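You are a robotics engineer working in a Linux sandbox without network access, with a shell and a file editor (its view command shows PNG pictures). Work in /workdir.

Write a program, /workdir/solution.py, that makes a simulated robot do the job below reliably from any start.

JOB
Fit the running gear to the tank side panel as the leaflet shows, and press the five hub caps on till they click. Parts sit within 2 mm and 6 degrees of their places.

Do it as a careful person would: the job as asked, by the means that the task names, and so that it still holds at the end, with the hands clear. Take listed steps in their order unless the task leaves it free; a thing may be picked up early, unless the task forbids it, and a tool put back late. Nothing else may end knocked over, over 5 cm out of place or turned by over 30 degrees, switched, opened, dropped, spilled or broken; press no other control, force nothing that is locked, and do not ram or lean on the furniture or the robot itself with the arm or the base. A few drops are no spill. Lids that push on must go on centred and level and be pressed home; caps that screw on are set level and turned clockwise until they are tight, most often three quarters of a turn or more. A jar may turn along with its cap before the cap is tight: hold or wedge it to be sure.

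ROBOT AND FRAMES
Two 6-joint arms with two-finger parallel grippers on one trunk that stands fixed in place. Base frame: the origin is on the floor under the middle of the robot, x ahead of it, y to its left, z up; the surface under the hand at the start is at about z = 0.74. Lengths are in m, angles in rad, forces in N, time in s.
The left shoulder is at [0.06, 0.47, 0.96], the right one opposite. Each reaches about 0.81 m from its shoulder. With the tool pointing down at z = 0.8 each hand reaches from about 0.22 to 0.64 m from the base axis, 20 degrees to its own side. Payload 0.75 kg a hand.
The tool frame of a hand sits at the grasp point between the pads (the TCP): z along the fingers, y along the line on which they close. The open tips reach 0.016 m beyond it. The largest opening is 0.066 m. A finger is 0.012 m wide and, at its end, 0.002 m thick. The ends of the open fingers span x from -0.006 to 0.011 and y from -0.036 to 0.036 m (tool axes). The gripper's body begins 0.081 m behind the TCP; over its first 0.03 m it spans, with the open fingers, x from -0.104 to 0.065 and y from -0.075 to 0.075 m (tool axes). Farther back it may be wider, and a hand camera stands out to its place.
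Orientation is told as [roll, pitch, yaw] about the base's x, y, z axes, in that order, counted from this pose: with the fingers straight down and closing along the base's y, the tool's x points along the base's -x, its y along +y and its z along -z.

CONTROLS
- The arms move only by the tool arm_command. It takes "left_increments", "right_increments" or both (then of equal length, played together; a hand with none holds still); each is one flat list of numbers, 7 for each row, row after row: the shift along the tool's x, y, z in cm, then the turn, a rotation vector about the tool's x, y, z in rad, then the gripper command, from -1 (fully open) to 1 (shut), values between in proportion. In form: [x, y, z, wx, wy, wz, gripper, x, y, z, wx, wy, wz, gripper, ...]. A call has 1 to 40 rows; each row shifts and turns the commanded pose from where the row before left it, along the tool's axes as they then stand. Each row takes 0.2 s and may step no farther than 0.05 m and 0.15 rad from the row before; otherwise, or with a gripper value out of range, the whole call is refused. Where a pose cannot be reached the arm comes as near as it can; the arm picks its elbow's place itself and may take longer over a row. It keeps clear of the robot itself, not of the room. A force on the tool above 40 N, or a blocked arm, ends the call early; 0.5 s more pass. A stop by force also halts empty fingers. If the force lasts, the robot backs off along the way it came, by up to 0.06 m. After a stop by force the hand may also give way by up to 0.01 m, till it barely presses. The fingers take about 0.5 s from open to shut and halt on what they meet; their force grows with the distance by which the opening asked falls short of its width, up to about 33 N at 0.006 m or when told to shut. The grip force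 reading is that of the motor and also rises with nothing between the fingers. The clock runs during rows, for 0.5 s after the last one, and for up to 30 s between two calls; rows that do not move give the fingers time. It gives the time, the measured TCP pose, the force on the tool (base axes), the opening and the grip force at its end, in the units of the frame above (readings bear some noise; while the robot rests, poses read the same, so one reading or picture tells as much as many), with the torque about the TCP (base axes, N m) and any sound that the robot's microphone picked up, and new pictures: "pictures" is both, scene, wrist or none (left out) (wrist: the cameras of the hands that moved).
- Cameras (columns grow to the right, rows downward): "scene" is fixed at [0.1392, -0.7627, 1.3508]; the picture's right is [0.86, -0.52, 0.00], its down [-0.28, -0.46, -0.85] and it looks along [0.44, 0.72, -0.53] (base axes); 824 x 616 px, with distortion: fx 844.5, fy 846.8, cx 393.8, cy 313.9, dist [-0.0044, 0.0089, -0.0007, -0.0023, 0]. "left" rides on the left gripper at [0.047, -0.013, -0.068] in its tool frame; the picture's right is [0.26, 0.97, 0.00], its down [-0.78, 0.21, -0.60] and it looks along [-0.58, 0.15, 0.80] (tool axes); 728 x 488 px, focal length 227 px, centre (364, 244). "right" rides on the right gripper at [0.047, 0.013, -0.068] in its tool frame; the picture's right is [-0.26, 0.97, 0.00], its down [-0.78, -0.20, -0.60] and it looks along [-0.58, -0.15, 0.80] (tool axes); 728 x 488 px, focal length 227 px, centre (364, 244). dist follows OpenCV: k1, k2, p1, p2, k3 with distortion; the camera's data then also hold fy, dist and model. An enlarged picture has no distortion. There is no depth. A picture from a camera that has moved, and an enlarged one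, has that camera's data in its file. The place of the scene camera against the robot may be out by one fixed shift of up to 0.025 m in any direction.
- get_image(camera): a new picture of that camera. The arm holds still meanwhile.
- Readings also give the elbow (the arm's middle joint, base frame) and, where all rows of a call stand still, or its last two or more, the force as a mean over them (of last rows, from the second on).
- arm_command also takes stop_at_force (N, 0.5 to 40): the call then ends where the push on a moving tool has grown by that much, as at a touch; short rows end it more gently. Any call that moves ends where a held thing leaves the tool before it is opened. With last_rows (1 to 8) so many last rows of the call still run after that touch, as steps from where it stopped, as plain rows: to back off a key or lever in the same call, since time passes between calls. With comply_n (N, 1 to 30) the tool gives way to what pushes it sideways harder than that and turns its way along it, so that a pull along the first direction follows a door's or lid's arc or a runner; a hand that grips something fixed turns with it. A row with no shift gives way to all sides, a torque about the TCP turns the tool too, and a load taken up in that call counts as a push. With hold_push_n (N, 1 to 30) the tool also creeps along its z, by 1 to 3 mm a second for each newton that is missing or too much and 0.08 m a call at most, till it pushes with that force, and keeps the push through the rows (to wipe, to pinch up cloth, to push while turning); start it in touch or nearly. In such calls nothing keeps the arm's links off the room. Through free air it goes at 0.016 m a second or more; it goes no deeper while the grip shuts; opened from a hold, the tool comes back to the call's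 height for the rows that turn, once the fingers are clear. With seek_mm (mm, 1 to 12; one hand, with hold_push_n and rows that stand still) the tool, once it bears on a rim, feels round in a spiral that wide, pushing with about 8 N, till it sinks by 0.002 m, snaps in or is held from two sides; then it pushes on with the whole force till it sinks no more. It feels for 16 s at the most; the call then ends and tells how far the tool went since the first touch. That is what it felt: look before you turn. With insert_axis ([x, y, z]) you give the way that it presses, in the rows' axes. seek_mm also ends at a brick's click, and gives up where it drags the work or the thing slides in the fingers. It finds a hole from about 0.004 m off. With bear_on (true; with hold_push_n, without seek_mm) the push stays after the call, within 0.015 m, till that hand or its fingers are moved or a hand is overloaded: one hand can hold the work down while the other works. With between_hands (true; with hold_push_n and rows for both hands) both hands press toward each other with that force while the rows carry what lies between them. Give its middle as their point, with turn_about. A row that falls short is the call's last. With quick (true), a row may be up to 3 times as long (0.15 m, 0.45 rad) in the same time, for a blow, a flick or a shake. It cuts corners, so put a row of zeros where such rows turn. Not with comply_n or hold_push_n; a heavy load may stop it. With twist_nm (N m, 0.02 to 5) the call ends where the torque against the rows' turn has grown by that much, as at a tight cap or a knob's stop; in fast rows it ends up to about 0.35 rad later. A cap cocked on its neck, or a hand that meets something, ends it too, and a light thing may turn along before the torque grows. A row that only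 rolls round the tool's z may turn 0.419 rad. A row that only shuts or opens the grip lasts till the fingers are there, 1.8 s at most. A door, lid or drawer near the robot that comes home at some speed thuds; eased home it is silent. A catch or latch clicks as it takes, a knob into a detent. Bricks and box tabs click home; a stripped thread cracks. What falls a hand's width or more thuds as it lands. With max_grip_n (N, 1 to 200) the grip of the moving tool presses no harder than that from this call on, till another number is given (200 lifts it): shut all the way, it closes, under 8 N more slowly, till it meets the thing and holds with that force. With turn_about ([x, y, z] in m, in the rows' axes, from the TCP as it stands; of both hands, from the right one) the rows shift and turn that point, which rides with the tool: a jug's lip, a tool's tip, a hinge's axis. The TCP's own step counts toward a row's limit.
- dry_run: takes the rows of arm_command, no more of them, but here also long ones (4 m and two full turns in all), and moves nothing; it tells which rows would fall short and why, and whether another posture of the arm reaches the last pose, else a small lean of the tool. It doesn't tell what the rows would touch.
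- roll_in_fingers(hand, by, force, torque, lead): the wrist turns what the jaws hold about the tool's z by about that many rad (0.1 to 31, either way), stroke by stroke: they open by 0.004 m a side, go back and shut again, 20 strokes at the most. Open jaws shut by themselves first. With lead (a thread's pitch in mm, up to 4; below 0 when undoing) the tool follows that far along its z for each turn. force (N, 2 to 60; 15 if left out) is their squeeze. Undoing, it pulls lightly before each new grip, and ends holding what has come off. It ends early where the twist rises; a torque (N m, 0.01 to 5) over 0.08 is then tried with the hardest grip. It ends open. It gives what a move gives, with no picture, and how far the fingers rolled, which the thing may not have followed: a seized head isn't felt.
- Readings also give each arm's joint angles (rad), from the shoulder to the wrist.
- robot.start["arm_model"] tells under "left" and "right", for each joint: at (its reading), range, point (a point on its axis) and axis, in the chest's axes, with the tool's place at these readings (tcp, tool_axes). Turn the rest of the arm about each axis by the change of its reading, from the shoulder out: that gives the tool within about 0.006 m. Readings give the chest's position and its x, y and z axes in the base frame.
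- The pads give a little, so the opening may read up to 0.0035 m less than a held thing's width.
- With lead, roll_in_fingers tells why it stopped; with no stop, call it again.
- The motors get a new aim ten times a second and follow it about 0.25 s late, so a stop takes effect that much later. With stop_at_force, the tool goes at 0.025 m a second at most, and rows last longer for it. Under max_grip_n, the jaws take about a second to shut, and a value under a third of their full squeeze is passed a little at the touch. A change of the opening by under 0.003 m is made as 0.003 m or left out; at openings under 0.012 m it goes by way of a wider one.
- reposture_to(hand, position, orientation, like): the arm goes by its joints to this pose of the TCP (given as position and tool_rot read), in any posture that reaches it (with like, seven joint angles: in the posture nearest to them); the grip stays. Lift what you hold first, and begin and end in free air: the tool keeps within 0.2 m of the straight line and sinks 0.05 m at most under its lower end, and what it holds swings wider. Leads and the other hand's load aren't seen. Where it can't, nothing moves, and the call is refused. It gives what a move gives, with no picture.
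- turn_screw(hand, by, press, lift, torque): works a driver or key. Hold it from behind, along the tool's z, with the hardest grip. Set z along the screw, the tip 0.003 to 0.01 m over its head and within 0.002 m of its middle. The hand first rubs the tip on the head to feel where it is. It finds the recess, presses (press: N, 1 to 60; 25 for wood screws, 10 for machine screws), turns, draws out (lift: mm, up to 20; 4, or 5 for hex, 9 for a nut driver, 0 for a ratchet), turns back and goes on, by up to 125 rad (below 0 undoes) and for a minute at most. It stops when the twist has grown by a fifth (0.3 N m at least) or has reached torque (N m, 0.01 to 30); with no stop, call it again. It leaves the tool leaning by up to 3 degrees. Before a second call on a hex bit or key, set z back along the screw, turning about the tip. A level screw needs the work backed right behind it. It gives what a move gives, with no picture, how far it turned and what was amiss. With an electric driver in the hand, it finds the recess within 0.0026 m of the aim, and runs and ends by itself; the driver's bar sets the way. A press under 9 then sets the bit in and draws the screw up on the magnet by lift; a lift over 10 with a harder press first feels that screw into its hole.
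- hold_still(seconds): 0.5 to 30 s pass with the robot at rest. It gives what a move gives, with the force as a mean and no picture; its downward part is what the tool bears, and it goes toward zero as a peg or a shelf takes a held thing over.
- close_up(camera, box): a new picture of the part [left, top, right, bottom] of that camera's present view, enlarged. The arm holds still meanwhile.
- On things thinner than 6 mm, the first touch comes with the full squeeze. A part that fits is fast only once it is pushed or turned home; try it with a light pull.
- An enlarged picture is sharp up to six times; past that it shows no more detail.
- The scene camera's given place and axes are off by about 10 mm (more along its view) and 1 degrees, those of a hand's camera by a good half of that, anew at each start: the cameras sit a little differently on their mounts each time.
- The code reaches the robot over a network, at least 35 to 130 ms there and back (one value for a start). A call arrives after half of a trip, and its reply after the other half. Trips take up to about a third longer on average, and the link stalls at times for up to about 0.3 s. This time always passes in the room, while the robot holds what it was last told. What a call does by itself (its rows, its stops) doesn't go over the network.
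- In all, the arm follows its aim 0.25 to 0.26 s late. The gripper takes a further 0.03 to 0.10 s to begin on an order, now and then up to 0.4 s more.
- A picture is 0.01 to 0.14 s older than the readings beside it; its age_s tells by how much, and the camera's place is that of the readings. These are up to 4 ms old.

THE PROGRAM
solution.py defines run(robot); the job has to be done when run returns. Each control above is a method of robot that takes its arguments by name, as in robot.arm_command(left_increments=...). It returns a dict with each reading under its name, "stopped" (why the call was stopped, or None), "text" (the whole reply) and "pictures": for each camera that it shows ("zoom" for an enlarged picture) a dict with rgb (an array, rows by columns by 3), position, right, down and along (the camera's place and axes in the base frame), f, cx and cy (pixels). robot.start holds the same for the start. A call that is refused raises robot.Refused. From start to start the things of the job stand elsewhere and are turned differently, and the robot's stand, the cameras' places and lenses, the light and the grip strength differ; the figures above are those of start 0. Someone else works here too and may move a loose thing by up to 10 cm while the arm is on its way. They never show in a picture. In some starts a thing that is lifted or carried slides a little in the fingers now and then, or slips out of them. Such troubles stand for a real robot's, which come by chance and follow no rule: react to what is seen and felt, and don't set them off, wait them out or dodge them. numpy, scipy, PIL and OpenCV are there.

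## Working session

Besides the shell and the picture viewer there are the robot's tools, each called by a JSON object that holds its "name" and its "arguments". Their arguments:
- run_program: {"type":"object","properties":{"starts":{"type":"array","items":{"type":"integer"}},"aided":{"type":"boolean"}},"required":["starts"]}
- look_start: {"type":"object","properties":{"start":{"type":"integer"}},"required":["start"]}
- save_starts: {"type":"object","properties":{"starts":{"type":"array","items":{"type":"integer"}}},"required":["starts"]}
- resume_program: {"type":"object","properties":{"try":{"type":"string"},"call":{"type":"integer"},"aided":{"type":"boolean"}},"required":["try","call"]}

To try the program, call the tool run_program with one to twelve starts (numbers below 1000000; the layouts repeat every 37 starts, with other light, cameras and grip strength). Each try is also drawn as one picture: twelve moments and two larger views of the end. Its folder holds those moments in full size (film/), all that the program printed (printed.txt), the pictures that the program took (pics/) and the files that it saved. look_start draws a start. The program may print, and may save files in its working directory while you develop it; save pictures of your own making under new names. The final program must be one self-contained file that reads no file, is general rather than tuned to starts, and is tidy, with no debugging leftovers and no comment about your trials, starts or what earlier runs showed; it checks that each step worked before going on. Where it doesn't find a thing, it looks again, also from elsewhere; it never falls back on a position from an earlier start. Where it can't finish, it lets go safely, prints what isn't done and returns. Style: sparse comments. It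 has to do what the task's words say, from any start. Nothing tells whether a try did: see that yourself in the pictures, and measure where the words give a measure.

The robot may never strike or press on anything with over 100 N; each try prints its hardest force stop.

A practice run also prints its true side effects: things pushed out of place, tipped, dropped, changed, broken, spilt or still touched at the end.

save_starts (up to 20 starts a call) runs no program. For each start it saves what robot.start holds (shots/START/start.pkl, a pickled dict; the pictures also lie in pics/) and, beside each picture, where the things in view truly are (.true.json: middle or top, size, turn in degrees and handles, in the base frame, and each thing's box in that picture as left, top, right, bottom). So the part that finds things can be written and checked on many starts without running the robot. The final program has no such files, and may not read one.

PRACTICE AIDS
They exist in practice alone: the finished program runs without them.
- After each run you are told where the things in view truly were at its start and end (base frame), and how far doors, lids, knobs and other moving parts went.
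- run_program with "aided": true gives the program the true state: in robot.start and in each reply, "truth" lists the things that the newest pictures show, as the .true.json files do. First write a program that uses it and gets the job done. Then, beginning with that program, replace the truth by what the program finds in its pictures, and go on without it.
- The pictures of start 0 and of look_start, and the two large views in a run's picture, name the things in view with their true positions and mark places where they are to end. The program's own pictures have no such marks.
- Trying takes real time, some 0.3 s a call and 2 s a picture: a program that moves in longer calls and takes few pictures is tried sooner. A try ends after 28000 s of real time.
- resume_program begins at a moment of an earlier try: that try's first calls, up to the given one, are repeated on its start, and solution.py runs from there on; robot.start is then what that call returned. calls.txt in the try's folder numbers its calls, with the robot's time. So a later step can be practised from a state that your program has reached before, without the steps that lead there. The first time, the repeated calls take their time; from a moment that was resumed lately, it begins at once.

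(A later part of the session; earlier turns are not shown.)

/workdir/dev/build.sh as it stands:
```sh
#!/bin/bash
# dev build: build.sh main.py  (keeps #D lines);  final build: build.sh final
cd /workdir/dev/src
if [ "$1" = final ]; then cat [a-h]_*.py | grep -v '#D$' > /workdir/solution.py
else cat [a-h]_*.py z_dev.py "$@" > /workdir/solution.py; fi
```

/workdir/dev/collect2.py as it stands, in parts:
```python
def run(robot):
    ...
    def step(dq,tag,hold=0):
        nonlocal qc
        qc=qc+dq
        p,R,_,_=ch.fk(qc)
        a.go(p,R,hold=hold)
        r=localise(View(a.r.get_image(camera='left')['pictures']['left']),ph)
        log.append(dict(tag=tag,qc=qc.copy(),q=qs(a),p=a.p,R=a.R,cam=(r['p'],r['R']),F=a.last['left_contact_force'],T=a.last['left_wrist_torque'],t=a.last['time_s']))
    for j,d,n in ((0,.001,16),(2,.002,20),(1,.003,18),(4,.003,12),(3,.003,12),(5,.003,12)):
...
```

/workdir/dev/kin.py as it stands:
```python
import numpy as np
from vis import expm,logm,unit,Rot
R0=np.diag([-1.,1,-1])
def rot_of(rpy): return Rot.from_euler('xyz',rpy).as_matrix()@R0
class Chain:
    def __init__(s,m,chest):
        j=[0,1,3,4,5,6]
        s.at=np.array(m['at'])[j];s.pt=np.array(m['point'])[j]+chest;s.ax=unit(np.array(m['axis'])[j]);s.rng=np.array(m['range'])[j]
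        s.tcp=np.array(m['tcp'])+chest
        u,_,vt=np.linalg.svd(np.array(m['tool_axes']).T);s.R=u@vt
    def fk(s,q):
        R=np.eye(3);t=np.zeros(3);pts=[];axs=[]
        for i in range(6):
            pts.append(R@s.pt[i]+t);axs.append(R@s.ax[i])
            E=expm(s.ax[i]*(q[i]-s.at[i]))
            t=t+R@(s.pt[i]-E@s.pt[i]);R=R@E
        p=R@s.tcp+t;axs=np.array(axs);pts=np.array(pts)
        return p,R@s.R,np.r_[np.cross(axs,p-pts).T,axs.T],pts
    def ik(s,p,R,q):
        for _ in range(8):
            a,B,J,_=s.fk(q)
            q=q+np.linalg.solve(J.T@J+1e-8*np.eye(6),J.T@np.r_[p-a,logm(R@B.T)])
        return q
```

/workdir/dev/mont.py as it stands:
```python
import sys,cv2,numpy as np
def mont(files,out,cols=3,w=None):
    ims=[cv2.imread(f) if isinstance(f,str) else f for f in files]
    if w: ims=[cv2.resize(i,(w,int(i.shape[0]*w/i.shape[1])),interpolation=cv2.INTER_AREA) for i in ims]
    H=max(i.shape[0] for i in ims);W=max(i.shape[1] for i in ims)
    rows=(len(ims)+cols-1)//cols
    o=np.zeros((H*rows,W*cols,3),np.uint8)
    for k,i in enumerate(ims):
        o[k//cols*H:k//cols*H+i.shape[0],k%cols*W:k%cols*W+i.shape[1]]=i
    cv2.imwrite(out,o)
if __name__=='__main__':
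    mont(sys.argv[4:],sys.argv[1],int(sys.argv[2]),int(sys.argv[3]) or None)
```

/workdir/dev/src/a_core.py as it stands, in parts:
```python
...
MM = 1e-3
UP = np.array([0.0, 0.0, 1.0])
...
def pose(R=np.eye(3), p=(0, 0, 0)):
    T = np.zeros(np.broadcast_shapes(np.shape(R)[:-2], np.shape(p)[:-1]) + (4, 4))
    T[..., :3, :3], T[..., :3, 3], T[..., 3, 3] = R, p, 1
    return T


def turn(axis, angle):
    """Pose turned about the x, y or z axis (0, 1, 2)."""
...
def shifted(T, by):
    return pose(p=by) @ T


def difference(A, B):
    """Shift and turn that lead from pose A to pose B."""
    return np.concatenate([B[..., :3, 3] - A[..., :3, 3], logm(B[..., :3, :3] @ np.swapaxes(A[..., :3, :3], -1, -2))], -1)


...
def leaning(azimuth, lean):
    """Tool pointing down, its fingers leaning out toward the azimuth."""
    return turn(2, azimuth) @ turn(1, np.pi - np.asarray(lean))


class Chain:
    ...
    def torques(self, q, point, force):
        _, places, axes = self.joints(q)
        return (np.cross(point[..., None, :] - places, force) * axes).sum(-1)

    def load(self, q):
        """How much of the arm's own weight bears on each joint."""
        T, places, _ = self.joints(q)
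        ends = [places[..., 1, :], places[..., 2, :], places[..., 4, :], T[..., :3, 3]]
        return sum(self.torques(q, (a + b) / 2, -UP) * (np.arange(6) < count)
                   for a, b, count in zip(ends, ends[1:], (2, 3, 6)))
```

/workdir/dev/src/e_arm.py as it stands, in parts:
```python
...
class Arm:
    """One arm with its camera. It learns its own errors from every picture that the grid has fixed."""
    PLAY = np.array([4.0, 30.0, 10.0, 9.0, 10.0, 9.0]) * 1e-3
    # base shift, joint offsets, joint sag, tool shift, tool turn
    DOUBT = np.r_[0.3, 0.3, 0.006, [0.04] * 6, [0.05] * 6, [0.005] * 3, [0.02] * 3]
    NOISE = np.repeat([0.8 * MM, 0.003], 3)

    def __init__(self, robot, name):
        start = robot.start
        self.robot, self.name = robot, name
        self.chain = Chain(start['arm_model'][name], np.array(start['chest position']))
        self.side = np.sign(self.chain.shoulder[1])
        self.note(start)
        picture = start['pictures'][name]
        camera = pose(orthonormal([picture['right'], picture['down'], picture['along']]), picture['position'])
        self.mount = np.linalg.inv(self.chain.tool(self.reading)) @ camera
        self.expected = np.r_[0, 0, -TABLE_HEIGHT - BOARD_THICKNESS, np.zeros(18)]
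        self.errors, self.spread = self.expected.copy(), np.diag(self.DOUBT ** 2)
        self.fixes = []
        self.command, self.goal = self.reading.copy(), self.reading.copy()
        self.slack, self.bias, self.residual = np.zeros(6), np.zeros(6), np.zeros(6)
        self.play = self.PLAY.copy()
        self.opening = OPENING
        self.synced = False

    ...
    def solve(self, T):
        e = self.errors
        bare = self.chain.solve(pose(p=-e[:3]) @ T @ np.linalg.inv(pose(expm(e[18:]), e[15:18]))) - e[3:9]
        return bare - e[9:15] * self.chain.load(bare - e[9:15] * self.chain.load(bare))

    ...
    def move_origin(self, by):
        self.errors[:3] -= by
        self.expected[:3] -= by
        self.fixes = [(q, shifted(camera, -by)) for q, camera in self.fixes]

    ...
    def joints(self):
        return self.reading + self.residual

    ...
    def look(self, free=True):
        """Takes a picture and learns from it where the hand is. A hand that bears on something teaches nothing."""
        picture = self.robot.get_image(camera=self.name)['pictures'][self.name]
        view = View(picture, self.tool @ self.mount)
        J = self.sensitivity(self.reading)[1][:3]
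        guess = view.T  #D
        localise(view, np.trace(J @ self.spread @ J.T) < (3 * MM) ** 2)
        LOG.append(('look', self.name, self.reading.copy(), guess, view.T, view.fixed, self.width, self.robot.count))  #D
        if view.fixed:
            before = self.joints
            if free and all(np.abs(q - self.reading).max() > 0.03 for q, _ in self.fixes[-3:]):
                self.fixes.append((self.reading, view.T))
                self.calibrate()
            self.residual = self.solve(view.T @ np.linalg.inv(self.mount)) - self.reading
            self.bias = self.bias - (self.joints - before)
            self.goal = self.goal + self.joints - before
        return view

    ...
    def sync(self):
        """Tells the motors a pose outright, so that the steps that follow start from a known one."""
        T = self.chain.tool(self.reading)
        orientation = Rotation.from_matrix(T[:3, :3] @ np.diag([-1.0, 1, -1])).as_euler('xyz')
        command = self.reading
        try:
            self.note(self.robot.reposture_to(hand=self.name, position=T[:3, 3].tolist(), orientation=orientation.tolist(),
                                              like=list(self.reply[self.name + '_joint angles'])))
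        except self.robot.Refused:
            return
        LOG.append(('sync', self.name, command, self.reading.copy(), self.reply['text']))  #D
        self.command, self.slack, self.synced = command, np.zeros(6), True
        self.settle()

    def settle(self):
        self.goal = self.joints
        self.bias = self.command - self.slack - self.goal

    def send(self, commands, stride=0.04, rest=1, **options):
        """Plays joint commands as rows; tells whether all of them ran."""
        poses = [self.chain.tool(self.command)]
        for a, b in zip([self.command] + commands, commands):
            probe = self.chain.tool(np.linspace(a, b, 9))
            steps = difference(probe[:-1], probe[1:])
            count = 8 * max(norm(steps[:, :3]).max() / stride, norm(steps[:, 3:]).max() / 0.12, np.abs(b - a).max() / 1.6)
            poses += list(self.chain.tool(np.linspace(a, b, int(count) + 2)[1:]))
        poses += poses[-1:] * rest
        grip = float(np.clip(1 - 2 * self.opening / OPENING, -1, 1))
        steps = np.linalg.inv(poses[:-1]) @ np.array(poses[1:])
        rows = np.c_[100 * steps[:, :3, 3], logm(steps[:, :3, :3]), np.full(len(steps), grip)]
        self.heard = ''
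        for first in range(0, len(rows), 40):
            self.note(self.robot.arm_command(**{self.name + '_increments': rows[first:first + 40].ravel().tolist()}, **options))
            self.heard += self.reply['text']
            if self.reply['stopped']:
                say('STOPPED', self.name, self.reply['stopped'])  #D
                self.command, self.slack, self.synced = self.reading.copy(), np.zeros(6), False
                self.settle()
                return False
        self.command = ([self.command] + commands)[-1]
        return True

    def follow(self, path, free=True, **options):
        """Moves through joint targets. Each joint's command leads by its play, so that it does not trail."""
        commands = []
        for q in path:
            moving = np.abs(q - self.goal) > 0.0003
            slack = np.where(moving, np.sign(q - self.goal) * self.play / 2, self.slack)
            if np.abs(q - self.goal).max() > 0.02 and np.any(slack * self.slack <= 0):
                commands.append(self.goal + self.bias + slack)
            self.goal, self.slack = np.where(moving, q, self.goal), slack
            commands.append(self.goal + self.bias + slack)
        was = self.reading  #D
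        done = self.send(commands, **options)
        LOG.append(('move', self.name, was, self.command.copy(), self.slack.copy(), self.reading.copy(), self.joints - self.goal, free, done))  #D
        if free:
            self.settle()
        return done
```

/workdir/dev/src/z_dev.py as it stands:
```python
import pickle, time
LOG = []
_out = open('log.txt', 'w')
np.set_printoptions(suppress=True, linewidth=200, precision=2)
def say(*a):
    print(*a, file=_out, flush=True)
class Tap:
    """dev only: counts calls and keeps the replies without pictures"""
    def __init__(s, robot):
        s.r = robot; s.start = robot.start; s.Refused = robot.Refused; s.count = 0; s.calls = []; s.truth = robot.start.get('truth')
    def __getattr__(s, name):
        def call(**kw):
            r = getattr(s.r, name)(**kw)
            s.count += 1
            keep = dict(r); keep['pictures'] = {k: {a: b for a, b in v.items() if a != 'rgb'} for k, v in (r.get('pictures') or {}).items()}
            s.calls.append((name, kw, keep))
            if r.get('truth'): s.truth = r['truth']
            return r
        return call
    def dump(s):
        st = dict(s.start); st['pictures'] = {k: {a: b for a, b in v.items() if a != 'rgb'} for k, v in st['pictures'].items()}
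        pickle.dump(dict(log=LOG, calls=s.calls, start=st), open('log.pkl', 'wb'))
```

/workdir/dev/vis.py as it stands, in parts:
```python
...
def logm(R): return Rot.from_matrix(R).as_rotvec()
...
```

```bash
cd /workdir; python3 - <<'E'
import pickle,numpy as np
np.set_printoptions(suppress=True,linewidth=220,precision=1)
d=pickle.load(open('runs/009_start43/log.pkl','rb'))
pc=None
for e in d['log']:
    if e[0]=='move' and e[1]=='left':
        _,n,was,cmd,slack,read,err,free,done=e
        dc=(cmd-pc)*1e3 if pc is not None else 0*cmd
        f=lambda v:' '.join('%6.1f'%np.clip(x,-999,999) for x in v)
        print('dc',f(dc),'| dq',f((read-was)*1e3),'| lag',f((cmd-read)*1e3))
        pc=cmd
    if e[0]=='sync':print(e[1],(e[2]-e[3])*1e3)
E
```

```text
left [ 0. -4. -2.  0.  0.  0.]
right [ 0. -5. -3.  2.  2.  0.]
dc   -0.0    0.0    0.0   -0.0    0.0    0.0 | dq -450.0   61.0   26.0   -4.0  -89.0  247.0 | lag    0.6   -4.4   -4.7   -2.7   -0.6    8.5
dc  590.3 -172.8  254.2   17.1  -10.2  -27.6 | dq  586.0 -155.0  255.0   16.0  -10.0  -30.0 | lag    4.8  -22.2   -7.5   -1.6    1.2    6.0
dc   35.5  360.2 -481.4  -16.8   63.7   15.9 | dq   38.0  342.0 -473.0  -16.0   63.0   21.0 | lag    2.3   -4.0  -15.9   -2.4    1.9    0.8
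dc  -53.6   44.0   72.4  130.7 -296.4 -633.0 | dq  -48.0   43.0   61.0  122.0 -294.0 -627.0 | lag   -3.4   -3.1   -4.5    6.3   -0.5   -5.2
dc -315.1  -90.0  -31.1 -121.7  -47.7  595.0 | dq -318.0  -59.0  -21.0 -113.0  -45.0  587.0 | lag   -0.5  -34.0  -14.5   -2.4   -3.2    2.8
dc -181.8  142.4  -59.8    0.0 -256.4    0.6 | dq -185.0  113.0  -56.0    2.0 -257.0   -2.0 | lag    2.7   -4.6  -18.3   -4.4   -2.6    5.4
dc -109.0 -173.8   87.8   -2.7  473.4  -10.2 | dq -105.0 -150.0   78.0   -6.0  466.0   -3.0 | lag   -1.2  -28.5   -8.5   -1.1    4.8   -1.8
dc  216.9 -183.6  426.0   17.8 -150.9  511.5 | dq  210.0 -185.0  414.0   18.0 -139.0  494.0 | lag    5.7  -27.0    3.5   -1.3   -7.0   15.7
dc  287.7  399.4 -364.9 -143.1  175.9 -999.0 | dq  291.0  375.0 -347.0 -140.0  167.0 -987.0 | lag    2.4   -2.6  -14.5   -4.4    1.9   -5.0
dc -226.0   84.6  -85.9  140.9 -692.8  498.2 | dq -223.0   88.0  -89.0  135.0 -682.0  487.0 | lag   -0.6   -6.0  -11.3    1.5   -8.9    6.2
dc    5.8   66.6   32.6  -11.3  -89.5    1.2 | dq    1.0   66.0   21.0   -7.0  -86.0    4.0 | lag    4.3   -5.4    0.3   -2.8  -12.4    3.5
dc    0.3    0.4    3.4   15.4   -5.2  -12.2 | dq    4.0    2.0    1.0    0.0   -5.0    3.0 | lag    0.6   -7.0    2.7   12.6  -12.6  -11.7
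dc   -7.6  -31.9    2.9    6.8   -0.6   -6.7 | dq   -4.0    0.0    6.0   15.0   -3.0  -17.0 | lag   -3.1  -38.9   -0.4    4.4  -10.2   -1.4
dc    0.0   -1.3  -12.2  -18.0   10.6   18.1 | dq    0.0   -2.0   -2.0  -10.0    7.0   14.0 | lag   -3.1  -38.3  -10.6   -3.6   -6.6    2.6
dc    0.0   31.0   -2.1   10.3  -13.0  -12.8 | dq    0.0    0.0    0.0    0.0  -11.0    0.0 | lag   -3.1   -7.3  -12.7    6.6   -8.7  -10.2
dc   -0.0  -99.2  -20.2    1.1  106.5   -2.8 | dq    0.0  -66.0  -28.0    5.0  107.0  -14.0 | lag   -3.1  -40.5   -4.9    2.8   -9.2    1.0
dc -150.2  160.1 -199.3  -13.6  -67.3   18.7 | dq -157.0  118.0 -178.0   -5.0  -74.0   10.0 | lag    3.7    1.6  -26.2   -5.9   -2.5    9.7
dc   10.3   76.7   -3.3   11.5  -69.0    0.7 | dq   13.0   81.0   -5.0   -2.0  -73.0   20.0 | lag    1.0   -2.6  -24.5    7.6    1.4   -9.5
dc  -10.1  -31.9   12.3    4.8   12.6  -27.6 | dq   -7.0    0.0   -6.0   11.0   24.0  -37.0 | lag   -2.0  -34.6   -6.2    1.4   -9.9   -0.1
dc    4.7   -2.0    8.8  -13.5  -34.1   25.7 | dq    0.0   -2.0    6.0  -13.0  -36.0   30.0 | lag    2.7  -34.6   -3.3    0.8   -8.1   -4.3
dc    0.9   -1.1    3.1   13.6   25.5  -18.9 | dq    1.0    0.0    3.0   13.0   19.0  -25.0 | lag    2.6  -35.6   -3.2    1.4   -1.6    1.7
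dc    0.3   -0.7    0.8  -14.1  -14.2   21.1 | dq    0.0    0.0    5.0  -11.0  -12.0   19.0 | lag    2.9  -36.4   -7.5   -1.7   -3.8    3.8
dc   -0.0  -68.0  -29.6   12.5   99.3  -14.9 | dq    0.0  -65.0  -24.0    4.0   98.0   -5.0 | lag    2.9  -39.4  -13.1    6.8   -2.5   -6.1
dc    7.8  -48.6   69.9  302.5  104.6 -557.3 | dq    9.0  -50.0   58.0  300.0  108.0 -553.0 | lag    1.7  -38.0   -1.2    9.3   -5.9  -10.4
dc    0.8   98.0   21.6   44.4  -95.9  -53.6 | dq    0.0   66.0   22.0   47.0  -95.0  -56.0 | lag    2.4   -6.0   -1.5    6.6   -6.7   -7.9
dc   -0.0    4.6  -15.4  -10.9   22.2   12.3 | dq    0.0    2.0    2.0   -7.0    9.0    5.0 | lag    2.4   -3.4  -18.9    2.7    6.5   -0.6
dc   -0.0    3.4   -6.7   10.4    6.5    2.0 | dq    0.0    5.0  -10.0   11.0   16.0    4.0 | lag    2.4   -5.0  -15.5    2.1   -3.0   -2.6
dc   -0.0  -33.0   14.1  -14.8  -21.5  -14.9 | dq    0.0    0.0    0.0   -7.0  -12.0  -19.0 | lag    2.4  -38.0   -1.4   -5.8  -12.5    1.5
dc    0.0   -2.7    3.8   10.4   11.6   23.1 | dq    0.0   -2.0    3.0   -4.0    5.0   34.0 | lag    2.4  -38.7   -0.6    8.6   -5.9   -9.4
dc    0.0  -68.4  -27.7  -44.7   76.8   27.0 | dq    0.0  -66.0  -17.0  -31.0   73.0   13.0 | lag    2.4  -41.1  -11.3   -5.1   -2.1    4.6
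dc  287.1 -307.0  553.8  316.3   12.4 -737.2 | dq  292.0 -319.0  542.0  298.0    9.0 -721.0 | lag   -2.5  -29.1    0.5   13.2    1.4  -11.6
dc   -7.7  128.4   18.3  107.9  -90.6 -124.5 | dq   -9.0  101.0   21.0  119.0  -84.0 -133.0 | lag   -1.2   -1.7   -2.2    2.1   -5.2   -3.1
dc    7.7  -31.9  -13.2  -18.9   15.2   17.2 | dq    7.0   -4.0   -1.0  -26.0    7.0   21.0 | lag   -0.5  -29.6  -14.4    9.2    3.0   -6.9
dc   -6.4   32.3   -1.6   25.0  -11.0  -24.3 | dq   -2.0    4.0    0.0   28.0  -12.0  -28.0 | lag   -4.9   -1.3  -16.0    6.2    4.0   -3.2
dc   -1.0    0.0   -1.2  -21.1   20.4   22.5 | dq    0.0    2.0   -6.0  -21.0   24.0   25.0 | lag   -5.9   -3.3  -11.1    6.1    0.4   -5.7
dc   -0.7  -33.2   13.6   19.3  -23.9  -20.3 | dq   -5.0   -6.0    2.0   19.0  -14.0  -27.0 | lag   -1.6  -30.5    0.4    6.3   -9.5    0.9
dc    8.7  -85.3  -24.0 -110.6   91.2  136.2 | dq    3.0  -89.0   -7.0 -103.0   77.0  131.0 | lag    4.1  -26.8  -16.5   -1.3    4.7    6.2
dc -325.9   57.3 -149.4 -628.3  269.3  999.0 | dq -321.0   33.0 -150.0 -627.0  272.0  999.0 | lag   -0.8   -2.5  -15.9   -2.5    2.0    1.3
dc    4.7   68.6   39.6   -5.3 -114.5   -0.0 | dq    4.0   69.0   21.0  -10.0 -102.0    2.0 | lag   -0.1   -2.9    2.7    2.2  -10.5   -0.7
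dc   -6.7  -30.4    8.1   15.1   -1.5  -12.8 | dq   -2.0   -6.0   14.0   15.0  -11.0  -14.0 | lag   -4.9  -27.3   -3.2    2.3   -1.0    0.5
dc   -0.5   33.6  -15.6  -19.7   19.1   19.6 | dq   -4.0    9.0   -7.0  -15.0   19.0   17.0 | lag   -1.4   -2.7  -11.8   -2.4   -0.9    3.0
dc    6.8  -34.5   11.7   13.9  -19.8  -14.8 | dq    0.0   -2.0    0.0   12.0  -10.0  -10.0 | lag    5.4  -35.2   -0.1   -0.5  -10.7   -1.8
dc    1.7   -1.6    2.1  -16.1   10.3   12.4 | dq    4.0   -5.0    0.0  -14.0    0.0    5.0 | lag    3.1  -31.8    2.0   -2.7   -0.4    5.6
dc   -5.3  -71.0  -37.0   16.1  103.4  -11.1 | dq    0.0  -73.0  -21.0    3.0  101.0    0.0 | lag   -2.2  -29.9  -13.9   10.4    2.0   -5.5
dc  213.5 -876.2  475.0    1.8  514.1   -9.1 | dq  206.0 -890.0  459.0   11.0  515.0  -16.0 | lag    5.3  -16.1    2.1    1.2    1.1    1.3
```

```bash
cd /workdir; sed -i 's/^side=pickle.*/raise SystemExit/' dev/t4.py; python3 dev/t4.py >/dev/null
```

```text
(no output)
```

View /tmp/m.png

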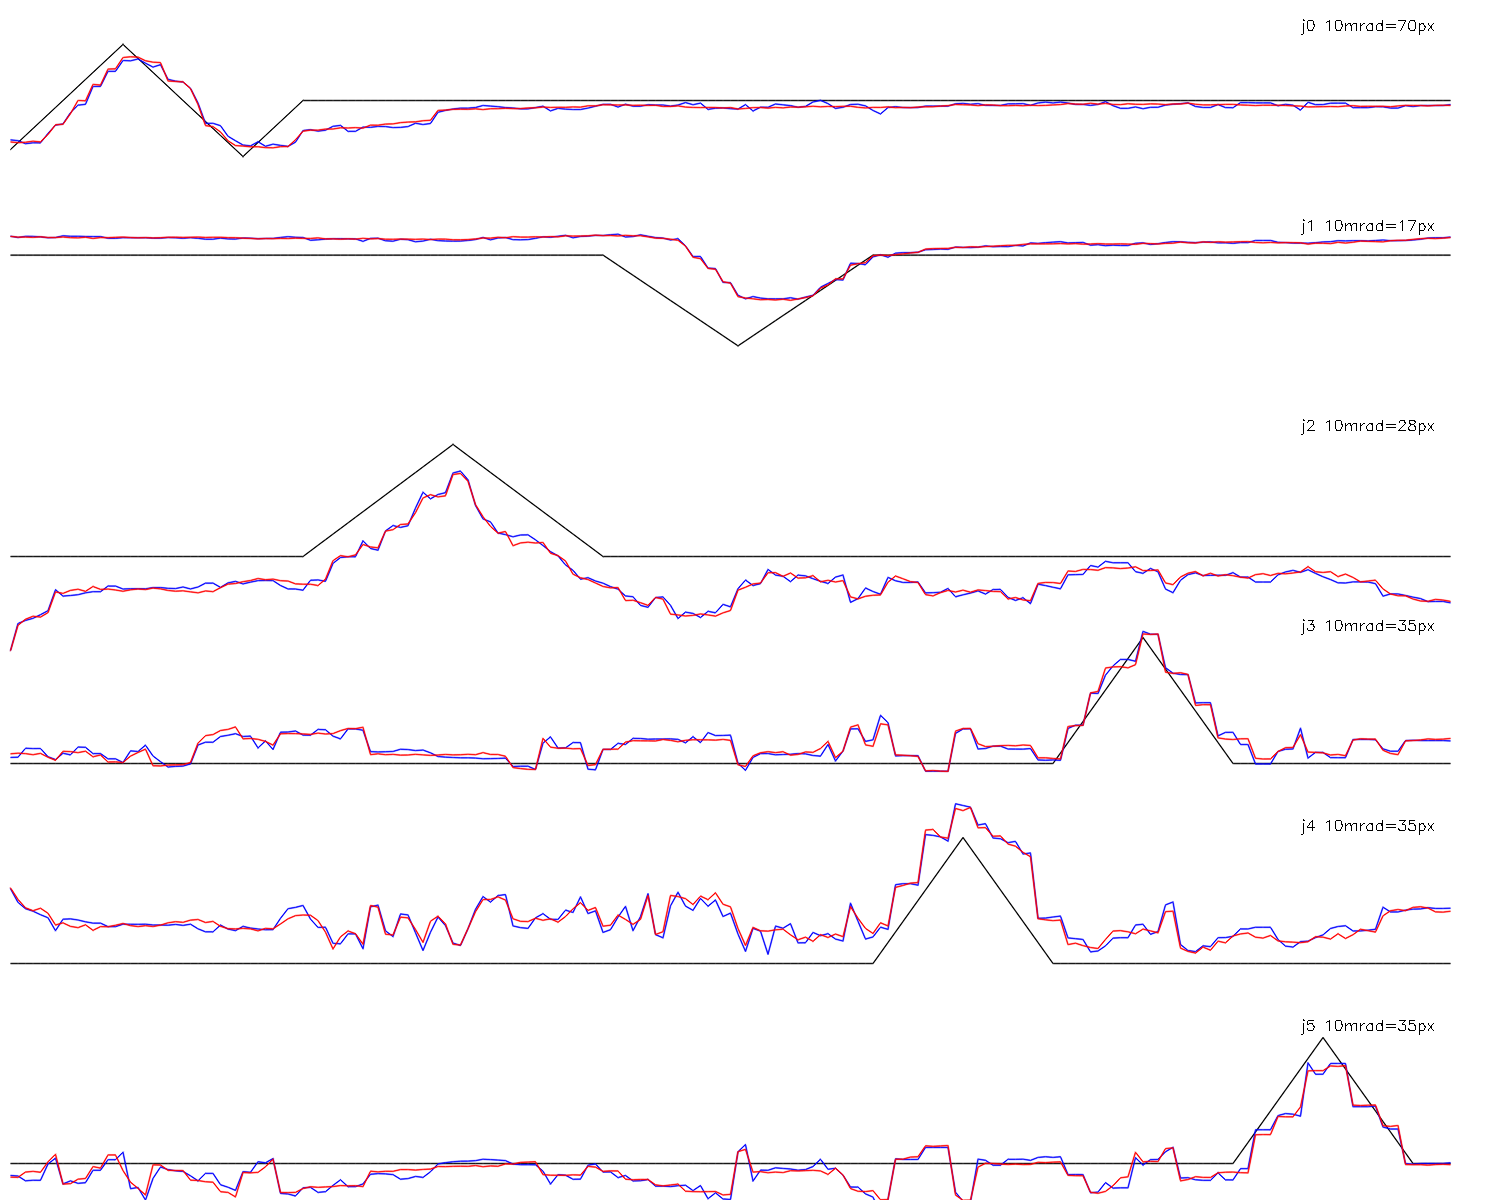

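```bash
cd /workdir; python3 - <<'E'
import sys,pickle
sys.path.insert(0,'dev')
from vis import *
from kin import *
np.set_printoptions(suppress=True,linewidth=200,precision=2)
log,am=pickle.load(open('runs/007_start36/log.pkl','rb'))
ch=Chain(am['left'],np.array([0,0,.96]))
d=np.array([[.26,.97,0],[-.78,.21,-.6],[-.58,.15,.8]]).T;u,_,vt=np.linalg.svd(d);Rc=u@vt;pc=np.array([.047,-.013,-.068])
az=np.arctan2(.03-.47,.535-.06);F=Rot.from_euler('z',az).as_matrix()
out=[]
for i,e in enumerate(log):
    R=e['cam'][1]@Rc.T;p=e['cam'][0]-R@pc;c,Rcm,_,_=ch.fk(e['qc'])
    out.append(np.r_[F.T@(p-c)*1000,F.T@logm(R@Rcm.T)*1000])
out=np.array(out);tags=np.array([e['tag'] for e in log])
for j in (0,2,1,4,3,5,6):
    o=out[tags==j];print(j,'std',o.std(0),'step std',np.diff(o,axis=0).std(0))
print(out[tags==5]-out[tags==5].mean(0))
E
```

```text
0 std [1.01 1.29 1.6  2.26 2.82 3.15] step std [0.36 0.56 0.6  1.05 1.08 2.35]
2 std [0.69 0.66 1.03 1.94 3.51 0.93] step std [0.62 0.31 0.74 1.65 3.03 0.31]
1 std [ 1.3   0.37  8.17  1.56 13.63  2.12] step std [0.6  0.31 1.66 1.42 4.33 1.73]
4 std [0.72 0.56 1.41 1.76 4.68 3.08] step std [0.7  0.46 0.58 1.27 4.38 2.72]
3 std [0.49 0.45 0.42 2.83 2.52 2.87] step std [0.28 0.54 0.29 3.22 2.   2.08]
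5 std [0.26 0.29 0.49 2.5  0.83 3.39] step std [0.12 0.3  0.18 1.81 0.59 3.25]
6 std [0.06 0.02 0.09 0.12 0.35 0.06] step std [0.02 0.01 0.01 0.11 0.26 0.03]
[[-0.09 -0.42 -0.34 -1.63  0.15 -0.61]
 [-0.06 -0.4  -0.29 -0.14  0.15 -3.22]
 [-0.12  0.34 -0.28  1.15 -0.29  1.66]
 [-0.15  0.33 -0.26  2.8  -0.4  -1.03]
 [-0.13  0.32 -0.26  4.28 -0.07 -3.67]
 [-0.04  0.06 -0.21  1.23 -1.12 -0.94]
 [ 0.03 -0.05 -0.24  1.77 -1.4  -3.18]
 [-0.03 -0.02 -0.31  3.19 -1.29 -5.71]
 [-0.1  -0.46 -0.37 -0.12 -1.18 -4.47]
 [-0.56  0.24 -0.61  0.87  0.29  0.13]
 [-0.38  0.24 -0.44  2.39  0.45 -2.48]
 [-0.28  0.24 -0.3   4.02 -0.01 -5.16]
 [-0.24  0.31 -0.21  2.43 -0.44 -1.61]
 [-0.11  0.3  -0.18  0.84  0.09  0.93]
 [-0.07  0.28 -0.11 -0.39 -0.75  3.51]
 [ 0.01 -0.31 -0.07 -0.44 -0.49 -2.1 ]
 [ 0.1  -0.3  -0.06 -2.25  0.18  0.61]
 [ 0.1  -0.29 -0.03 -3.7  -0.04  3.26]
 [ 0.11 -0.29 -0.01 -5.21 -0.27  5.93]
 [ 0.19  0.1   0.8  -0.82  1.09  2.13]
 [ 0.35  0.25  0.9  -1.4   1.45  4.3 ]
 [ 0.43  0.21  0.93 -2.69  1.48  6.87]
 [ 0.49 -0.34  0.97 -2.31  1.04  1.12]
 [ 0.57 -0.34  0.97 -3.86  1.4   3.71]]
```

```bash
cd /workdir; cd dev/src; python3 - <<'E'
s=open('e_arm.py').read()
i=s.index('    def follow(')
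s=s[:i]+'''    def follow(self, path, trust=1.0, **options):
        """Moves through joint targets. Each command leads its joint by the play, so that the joint does not trail.

        The trust tells how much of the error that is left afterwards is made up for in the next move.
        """
        error = self.trust * (self.joints - self.goal)
        self.bias, self.goal, self.trust = self.bias - error, self.goal + error, trust
        commands = []
        for q in path:
            moving = np.abs(q - self.goal) > self.STILL
            way = np.where(moving, np.sign(q - self.goal), self.way)
            if np.abs(q - self.goal).max() > 0.02 and np.any(way != self.way):
                commands.append(self.goal + self.lead(self.goal, way))
            self.goal, self.way = q, way
            commands.append(q + self.lead(q, way))
        was = self.reading  #D
        done = self.send(commands, **options)
        LOG.append(('move', self.name, was, self.command.copy(), self.way.copy(), self.reading.copy(), self.goal.copy(), self.chain.load(self.goal), done))  #D
        return done

    def lead(self, q, way):
        load = self.chain.load(q)
        return self.bias + way * self.PLAY + np.where(way * load < 0, way * self.DRAG * np.abs(load), 0)
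'''
s=s.replace("PLAY = np.array([4.0, 30.0, 10.0, 9.0, 10.0, 9.0]) * 1e-3","""PLAY = np.array([1.5, 0, 0, 0, 1.0, 0]) * 1e-3
    DRAG = np.array([0, 30, 25, 0, 0, 0]) * 1e-3
    STILL = np.array([0.5, 1.0, 2.0, 2.0, 2.0, 2.0]) * 1e-3""")
s=s.replace("""        self.slack, self.bias, self.residual = np.zeros(6), np.zeros(6), np.zeros(6)
        self.play = self.PLAY.copy()
""","""        self.way, self.bias, self.residual, self.trust = np.zeros(6), np.zeros(6), np.zeros(6), 0.0
""")
s=s.replace("""            before = self.joints
""","").replace("""            self.bias = self.bias - (self.joints - before)
            self.goal = self.goal + self.joints - before
""","""            LOG.append(('joints', self.name, self.joints))  #D
""")
s=s.replace("""        self.command, self.slack, self.synced = command, np.zeros(6), True
        self.settle()

    def settle(self):
        self.goal = self.joints
        self.bias = self.command - self.slack - self.goal
""","""        self.restart(command, True)

    def restart(self, command, synced):
        self.command, self.goal, self.synced = command, self.joints, synced
        self.way, self.bias, self.trust = np.zeros(6), np.zeros(6), 0.0
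""").replace("""                self.command, self.slack, self.synced = self.reading.copy(), np.zeros(6), False
                self.settle()
""","""                self.restart(self.reading, False)
""")
open('e_arm.py','w').write(s)
E
cat > x_test1.py <<'E'
OPENING=0.066
def run(robot):
    robot=Tap(robot)
    try: go(robot)
    finally: robot.dump()
def go(robot):
    arms=[Arm(robot,n) for n in ('left','right')]
    rng=np.random.default_rng(0)
    b=np.array([t for t in robot.start['truth'] if 'board' in t['name']][0]['centre'])*[1,1,0]
    for a in arms:
        a.sync();a.move_origin(b)
    def T_of(a,p,lean,da=0):
        d=p-a.shoulder
        return pose(p=p)@leaning(np.arctan2(d[1],d[0])+da,lean)
    res=[]
    for a,o in (arms,arms[::-1]):
        o.follow([o.solve(T_of(o,np.array([.27,o.side*.38,.27])-b,0))])
        sg=a.side
        a.follow([a.solve(T_of(a,np.array([.38,sg*.2,.22])-b,0))]);a.look()
        for p,lean,da in [((-.05,.25,.2),0,0),((0,.33,.2),0,0),((0.03,.33,.16),.2,.5),((0,.15,.2),.3,0),((-.12,.15,.2),.1,0),((-.1,.18,.16),0,-.5*sg),((-.05,.25,.1),-.2,.6*sg)]:
            T=T_of(a,np.array(p)*[1,sg,1],lean,da);q=a.solve(T)
            if q[2]<.35: continue
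            a.follow([q]);v=a.look()
        for p,lean,da in [((.056,.116,.07),.2,0),((.056,.008,.07),.3,0),((.056,.06,.07),.3,.3),((0.08,.168,.07),.1,0),((.056,.008,.07),.65,0),((.056,.116,.07),.55,0),((0,.3,.07),.5,.7),((-.1,.1,.07),.1,0)]:
            T=T_of(a,np.array(p)*[1,sg,1],lean,da)
            while a.solve(shifted(T,.05*UP))[2]<.4 and lean<.72: lean+=.02;T=T_of(a,np.array(p)*[1,sg,1],lean,da)
            if lean>.7: continue
            F=turn(2,a.solve(T)[0])[:3,:3];row=[]
            for h,tr in ((50,1),(30,1),(20,.7),(14,.6),(10,.6),(7,.5),(4,.5),(-2,0),(-12,0),(-22,0)):
                G=shifted(T,h*MM*UP)
                a.follow([a.solve(G)],trust=tr);v=a.look();d=difference(G,a.tool);row.append(np.r_[d[:3]@F,d[3:]@F]*1e3)
            a.follow([a.solve(shifted(T,.05*UP))])
            res.append(row);say(a.name,p,'%.2f'%lean,a.solve(T),'rad',np.array(row)[:,0].round(1),'tan',np.array(row)[:,1].round(1))
    say(np.sqrt((np.array(res)**2).mean(0)))
E
../build.sh x_test1.py
```

```text
(no output)
```

{"name": "run_program", "arguments": {"starts": [54], "aided": true}}

```text
start 54: the program ran to its end; ended at 280 s after 372 calls; force stops 0; side effects: none; picture: runs/010_start54/film.png
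truly, at the start (base frame, m): rubber-tyred road wheel middle [0.623, -0.264, 0.759], turned 70.0 degrees; steel-rimmed road wheel middle [0.319, 0.215, 0.756], turned 148.0 degrees; steel-rimmed road wheel middle [0.411, -0.295, 0.759], turned 89.0 degrees; steel-rimmed road wheel middle [0.44, 0.224, 0.759], turned -80.0 degrees; rubber-tyred road wheel middle [0.48, 0.009, 0.759], turned 2.0 degrees; final drive cover middle [0.513, 0.307, 0.753], turned -105.0 degrees; drive wheel middle [0.467, -0.109, 0.758], turned 75.0 degrees; small idler wheel middle [0.518, -0.393, 0.758], turned -138.0 degrees; hub cap middle [0.397, 0.318, 0.754], turned 90.0 degrees; hub cap middle [0.355, 0.134, 0.754], turned 77.0 degrees; hub cap middle [0.574, 0.267, 0.754], turned 13.0 degrees; hub cap middle [0.458, 0.274, 0.754], turned 0.0 degrees; hub cap middle [0.445, -0.052, 0.754], turned -101.0 degrees; wheels project board middle [0.485, 0.0, 0.746], turned -90.0 degrees; tank side panel middle [0.557, 0.0, 0.766], turned -90.0 degrees
truly, at the end (base frame, m): rubber-tyred road wheel middle [0.623, -0.264, 0.759], turned 70.0 degrees; steel-rimmed road wheel middle [0.319, 0.215, 0.756], turned 148.0 degrees; steel-rimmed road wheel middle [0.411, -0.295, 0.759], turned 89.0 degrees; steel-rimmed road wheel middle [0.44, 0.224, 0.759], turned -80.0 degrees; rubber-tyred road wheel middle [0.48, 0.009, 0.759], turned 2.0 degrees; final drive cover middle [0.513, 0.307, 0.753], turned -105.0 degrees; drive wheel middle [0.467, -0.109, 0.758], turned 75.0 degrees; small idler wheel middle [0.518, -0.393, 0.758], turned -138.0 degrees; hub cap middle [0.397, 0.318, 0.754], turned 90.0 degrees; hub cap middle [0.355, 0.134, 0.754], turned 77.0 degrees; hub cap middle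 [0.574, 0.267, 0.754], turned 13.0 degrees; hub cap middle [0.458, 0.274, 0.754], turned 0.0 degrees; hub cap middle [0.445, -0.052, 0.754], turned -101.0 degrees; wheels project board middle [0.485, 0.0, 0.746], turned -90.0 degrees; tank side panel middle [0.557, 0.0, 0.766], turned -90.0 degrees; wheels leaflet middle [0.778, 0.121, 0.873], turned -89.0 degrees
```

```bash
cd /workdir; cat runs/010*/log.txt; python3 - <<'E'
import pickle,numpy as np,glob
np.set_printoptions(suppress=True,linewidth=220,precision=1)
d=pickle.load(open(glob.glob('runs/010*/log.pkl')[0],'rb'))
for n in('left','right'):
  M=[e for e in d['log'] if e[0]=='move' and e[1]==n]
  dq=np.array([e[5]-e[2] for e in M])*1e3;lag=np.array([e[3]-e[5] for e in M])*1e3;load=np.array([e[7] for e in M])
  for j in range(6):
    o=''
    for s in(1,-1):
        m=dq[:,j]*s>5
        X=np.c_[np.ones(m.sum()),load[m,j]];c=np.linalg.solve(X.T@X+np.diag([0,1e-3]),X.T@lag[m,j])
        o+=f' dir{s} n{m.sum()} mean {lag[m,j].mean():.1f} sd {lag[m,j].std():.1f} fit {c} sd {(lag[m,j]-X@c).std():.1f};'
    print(n,j,'load %.2f %.2f'%(load[:,j].min(),load[:,j].max()),o)
print([e[5] for e in d['log'] if e[0]=='look'].count(False))
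E
```

```text
left (0.056, 0.116, 0.07) 0.20 [-0.63  1.07  0.81 -0.06  1.03  0.01] rad [ 0.  -0.8  0.3 -1.3 -1.5  2.   1.8  1.1  1.1  1.8] tan [ 0.2  1.2  1.2  0.5  0.4 -0.7 -0.7 -0.3 -0.2 -0.2]
left (0.056, 0.008, 0.07) 0.40 [-0.76  1.24  0.5  -0.06  0.96  0.  ] rad [-2.4 -0.3 -2.3  3.   1.4 -0.7 -0.4  0.7  1.   1.4] tan [-5.4  4.9 -1.8 -0.2 -0.1 -0.1 -0.6 -0.5 -0.6 -0.3]
left (0.056, 0.06, 0.07) 0.30 [-0.73  1.17  0.64  0.05  1.02 -0.37] rad [-0.6 -0.7 -0.5 -0.2  0.4 -0.7 -1.4  0.4  1.7 -0.6] tan [-3.2  0.3  0.1  0.1  0.   0.   0.1 -0.1 -0.2 -0.6]
left (0.08, 0.168, 0.07) 0.10 [-0.53  1.11  0.71 -0.06  1.18  0.  ] rad [ 0.5 -2.   1.   2.2  0.8  0.1 -0.9 -0.2  1.2  2.8] tan [-0.6 -0.8 -0.5  0.4  0.4  0.4  0.4  0.4  0.3  0.2]
left (0.056, 0.008, 0.07) 0.65 [-0.76  1.08  0.92 -0.06  0.46  0.01] rad [-3.4 -0.1  1.9  0.7  0.5 -0.1 -0.5 -0.6 -0.2  0.1] tan [-3.1  3.3  0.8  0.7  0.6  0.5  0.5 -0.3 -1.3 -1.4]
left (0.056, 0.116, 0.07) 0.55 [-0.63  0.89  1.26 -0.06  0.42  0.01] rad [ 1.7 -1.5 -0.8 -0.  -0.1  0.4 -0.5 -0.6 -0.7 -0.7] tan [ 1.   0.5 -0.4 -0.5 -0.6 -0.6 -0.1 -0.8 -0.9 -1.1]
left (0, 0.3, 0.07) 0.50 [-0.53  0.62  1.74  0.69  0.53 -1.45] rad [ 0.7 -1.2 -0.3 -0.9  0.4 -0.7 -1.3 -0.9  2.1  2.3] tan [-4.5  0.5  1.4  0.1  0.6  0.4 -0.1 -1.1 -0.1 -0.1]
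left (-0.1, 0.1, 0.07) 0.10 [-0.85  0.78  1.34 -0.06  0.88  0.01] rad [-0.5  0.  -0.9 -0.2 -0.6  0.2  0.6  1.4  0.7  1. ] tan [-3.7  0.8 -0.5  1.   1.   0.3  0.3  0.3  0.3  0.3]
right (0.056, 0.116, 0.07) 0.20 [ 0.58  1.08  0.77  0.12  1.1  -0.02] rad [ 1.6 -1.7 -2.1  2.5  0.7  1.1  0.8 -0.3 -0.7  0.4] tan [ 0.3 -0.9 -0.9  1.1  1.   1.  -0.5 -0.6 -0.4 -0.3]
right (0.056, 0.008, 0.07) 0.42 [ 0.72  1.24  0.51  0.12  0.99 -0.01] rad [ 0.1  1.  -0.3 -1.8 -0.9 -0.3  0.5  1.5  2.1  0.2] tan [ 2.9 -1.8  1.2 -0.6 -0.6 -0.6 -0.4 -0.2  0.2  0.6]
right (0.056, 0.06, 0.07) 0.30 [ 0.63  1.18  0.6   0.23  1.09 -0.38] rad [ 2.6 -0.7 -1.2 -0.8  0.8  0.3  0.8  0.1 -0.8 -0.7] tan [-0.4  0.8  0.8  0.9  0.1 -0.  -0.1 -0.9 -1.2 -1.4]
right (0.08, 0.168, 0.07) 0.10 [ 0.49  1.14  0.66  0.12  1.26 -0.01] rad [-0.6 -1.3  0.6  0.4  0.4 -0.5 -0.8  1.5  1.8  1.9] tan [ 0.6  0.6  0.7 -0.3 -0.5 -0.6 -0.6  0.3  0.1  0. ]
right (0.056, 0.008, 0.07) 0.65 [ 0.72  1.08  0.9   0.13  0.52 -0.02] rad [ 1.4 -0.7 -0.4  0.3 -1.2 -0.3  0.5 -0.3 -1.2 -1.2] tan [ 6.4 -5.7  1.1  1.2 -1.2 -1.1 -1.   1.   1.2  1.7]
right (0.056, 0.116, 0.07) 0.55 [ 0.58  0.89  1.23  0.13  0.48 -0.02] rad [ 1.6 -2.3 -2.3  2.5  1.3 -0.6 -0.6 -1.2 -0.7 -0.1] tan [-1.9  3.1 -0.8 -0.3  0.4  0.1  0.1 -0.8 -0.5 -0. ]
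right (0, 0.3, 0.07) 0.50 [ 0.17  0.63  1.72  0.86  0.6  -1.45] rad [ 6.5 -2.7  0.6 -0.3 -0.8 -0.8 -0.8 -0.8  1.   0.9] tan [-0.5 -0.1 -0.8 -0.3  0.2  0.2  0.2  0.4  0.7  0.5]
right (-0.1, 0.1, 0.07) 0.10 [ 0.8   0.79  1.33  0.12  0.94 -0.01] rad [-1.2  2.1 -1.8 -0.4 -0.3  0.7  0.4 -0.4 -0.9 -0.3] tan [ 6.  -4.4  1.1  1.1  1.1  0.1 -0.2 -0.1 -1.1 -1.1]
[[2.24 3.29 2.25 4.16 7.43 6.04]
 [1.41 2.56 2.04 2.79 4.94 3.98]
 [1.3  0.96 2.56 2.17 5.33 3.13]
 [1.46 0.68 2.22 2.16 7.03 2.73]
 [0.85 0.67 1.6  2.29 4.52 2.28]
 [0.75 0.54 0.87 2.33 3.7  2.06]
 [0.88 0.45 1.48 2.54 5.3  2.34]
 [0.88 0.6  1.56 3.06 4.58 2.31]
 [1.22 0.71 1.83 2.67 4.29 2.32]
 [1.29 0.81 1.82 3.03 4.22 2.78]]
left 0 load 0.00 0.00  dir1 n15 mean 2.3 sd 4.2 fit [2.3 0. ] sd 4.2; dir-1 n9 mean 0.3 sd 1.6 fit [0.3 0. ] sd 1.6;
left 1 load 0.27 1.21  dir1 n61 mean -4.1 sd 3.6 fit [ 6.1 -9.9] sd 3.3; dir-1 n16 mean -31.1 sd 8.6 fit [ -3.3 -28.8] sd 5.2;
left 2 load 0.33 0.49  dir1 n36 mean -6.7 sd 9.1 fit [ 13.  -43.9] sd 9.0; dir-1 n18 mean -19.3 sd 6.5 fit [ -0.9 -40.5] sd 6.3;
left 3 load -0.03 0.01  dir1 n19 mean 2.6 sd 5.4 fit [   1.  -218.8] sd 4.0; dir-1 n16 mean -1.3 sd 3.5 fit [ -1.2 -28.4] sd 3.5;
left 4 load -0.01 0.06  dir1 n18 mean 0.6 sd 6.8 fit [   3.6 -144.2] sd 6.1; dir-1 n68 mean -4.9 sd 5.5 fit [ -2.1 -87.6] sd 5.2;
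left 5 load -0.00 0.00  dir1 n16 mean 1.8 sd 4.7 fit [1.8 0. ] sd 4.7; dir-1 n27 mean -1.5 sd 8.4 fit [-1.5 -0. ] sd 8.4;
right 0 load 0.00 0.00  dir1 n11 mean -0.5 sd 3.2 fit [-0.5  0. ] sd 3.2; dir-1 n14 mean -0.8 sd 5.3 fit [-0.8  0. ] sd 5.3;
right 1 load 0.27 1.21  dir1 n61 mean -4.4 sd 3.1 fit [ 5.1 -9.3] sd 2.8; dir-1 n16 mean -32.9 sd 8.1 fit [-19.4 -13.6] sd 7.4;
right 2 load 0.33 0.49  dir1 n37 mean -5.6 sd 8.4 fit [ 34.3 -88.9] sd 8.0; dir-1 n19 mean -19.4 sd 11.9 fit [  41.  -134.2] sd 11.1;
right 3 load -0.03 0.00  dir1 n23 mean 2.8 sd 5.8 fit [  -2.3 -270.5] sd 4.3; dir-1 n16 mean 1.7 sd 2.7 fit [ 2.6 93.3] sd 2.4;
right 4 load -0.02 0.06  dir1 n17 mean 4.2 sd 7.0 fit [  2.4 109.3] sd 6.5; dir-1 n68 mean -2.7 sd 5.4 fit [ -2.3 -18.4] sd 5.4;
right 5 load -0.00 0.00  dir1 n24 mean 0.2 sd 3.4 fit [0.2 0. ] sd 3.4; dir-1 n30 mean 0.9 sd 6.6 fit [ 0.9 -0. ] sd 6.6;
0
```

```bash
cd /tmp; cat > /workdir/dev/ld.py <<'E'
import os,sys,pickle,glob,json,numpy as np,cv2
os.chdir('/tmp');sys.path.insert(0,'/workdir/dev')
def module(extra=''):
    src=''.join(open(f).read() for f in sorted(glob.glob('/workdir/dev/src/[a-h]_*.py')))+open('/workdir/dev/src/z_dev.py').read()+extra
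    open('/tmp/_mod.py','w').write(src);sys.path.insert(0,'/tmp')
    import importlib,_mod;return importlib.reload(_mod)
def rundir(n): return sorted(glob.glob('/workdir/runs/%s*'%n))[0]
def load(n): return pickle.load(open(rundir(n)+'/log.pkl','rb'))
from mont import mont
E
python3 - <<'E'
import sys;sys.path.insert(0,'/workdir/dev')
from ld import *
S=module('\nOPENING=.066\n');d=load('010')
n='left';ch=S.Chain(d['start']['arm_model'][n],np.array([0,0,.96]))
M=[e for e in d['log'] if e[0]=='move' and e[1]==n]
C=[c for c in d['calls'] if c[0]=='arm_command' and n+'_increments' in c[1]]
print(len(M),len(C))
X=[];Y=[]
for e,c in zip(M,C):
    q=e[5];T,pl,ax=ch.joints(q);F=np.array(c[2][n+'_contact_force']);Mo=np.array(c[2][n+'_wrist_torque'])
    X.append(e[3]-q);Y.append(ch.torques(q,T[:3,3],F)+ax@Mo)
X=np.array(X)*1e3;Y=np.array(Y)
im=np.full((800,1200,3),255,np.uint8)
for j in range(6):
    print(j,np.corrcoef(X[:,j],Y[:,j])[0,1],np.polyfit(X[:,j],Y[:,j],1)*1e3,Y[:,j].std())
    o=np.array([j%3*400+200,j//3*400+200])
    cv2.line(im,tuple(o-[190,0]),tuple(o+[190,0]),(200,200,200));cv2.line(im,tuple(o-[0,190]),tuple(o+[0,190]),(200,200,200))
    sy=180/np.abs(Y[:,j]).max();sx=180/np.abs(X[:,j]).max()
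    for x,y in zip(X[:,j],Y[:,j]): cv2.circle(im,(int(o[0]+x*sx),int(o[1]-y*sy)),2,(0,0,0),-1)
    cv2.putText(im,f'j{j} x {180/sx:.0f} y {180/sy:.2f}',tuple(o-[190,180]),0,.5,(0,0,255))
cv2.imwrite('/tmp/m.png',im)
print(C[12][2]['text'])
E
```

```text
97 97
0 -0.2322266118491352 [-19.78  -3.35] 0.30669199001934383
1 -0.6151317762135482 [  -87.22 -1557.98] 1.5662246922157912
2 -0.503779771334476 [ -102.88 -1152.22] 1.9107707345374159
3 -0.06754588492534071 [-1.23 30.57] 0.09872632220907697
4 -0.10626730144772187 [-22.4  -35.12] 1.2862752019570844
5 0.18504220073227068 [1.57 9.04] 0.049882762719896716
time_s: 29.5
left_position: [0.538, 0.1096, 0.8294]
left_tool_rot: [-0.056, -0.22, -0.607]
left_contact_force: [-10.8, 7.3, 1.3]
left_wrist_torque: [0.16, 0.19, -0.05]
left_width: 0.0659
left_finger_force: 0.0
left_joint angles: [0.628, 0.867, 0.0, 0.991, 0.059, 1.065, -0.007]
left_elbow: [0.276, 0.3132, 1.1089]
right_position: [0.268, -0.3773, 1.0162]
right_tool_rot: [0.002, 0.005, 0.398]
right_contact_force: [3.1, 1.6, 0.4]
right_wrist_torque: [0.05, 0.0, -0.01]
right_width: 0.0659
right_finger_force: 0.1
right_joint angles: [0.419, -0.421, 0.0, 2.131, 0.002, 1.436, 0.019]
right_elbow: [-0.002, -0.4981, 1.2581]
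left joints allow a turn about the tool's z of: [2.967, -2.967]
chest position: [-0.0, -0.0, 0.96]
chest axes: [[1.0, 0.0, 0.0], [0.0, 1.0, 0.0], [0.0, 0.0, 1.0]]
```

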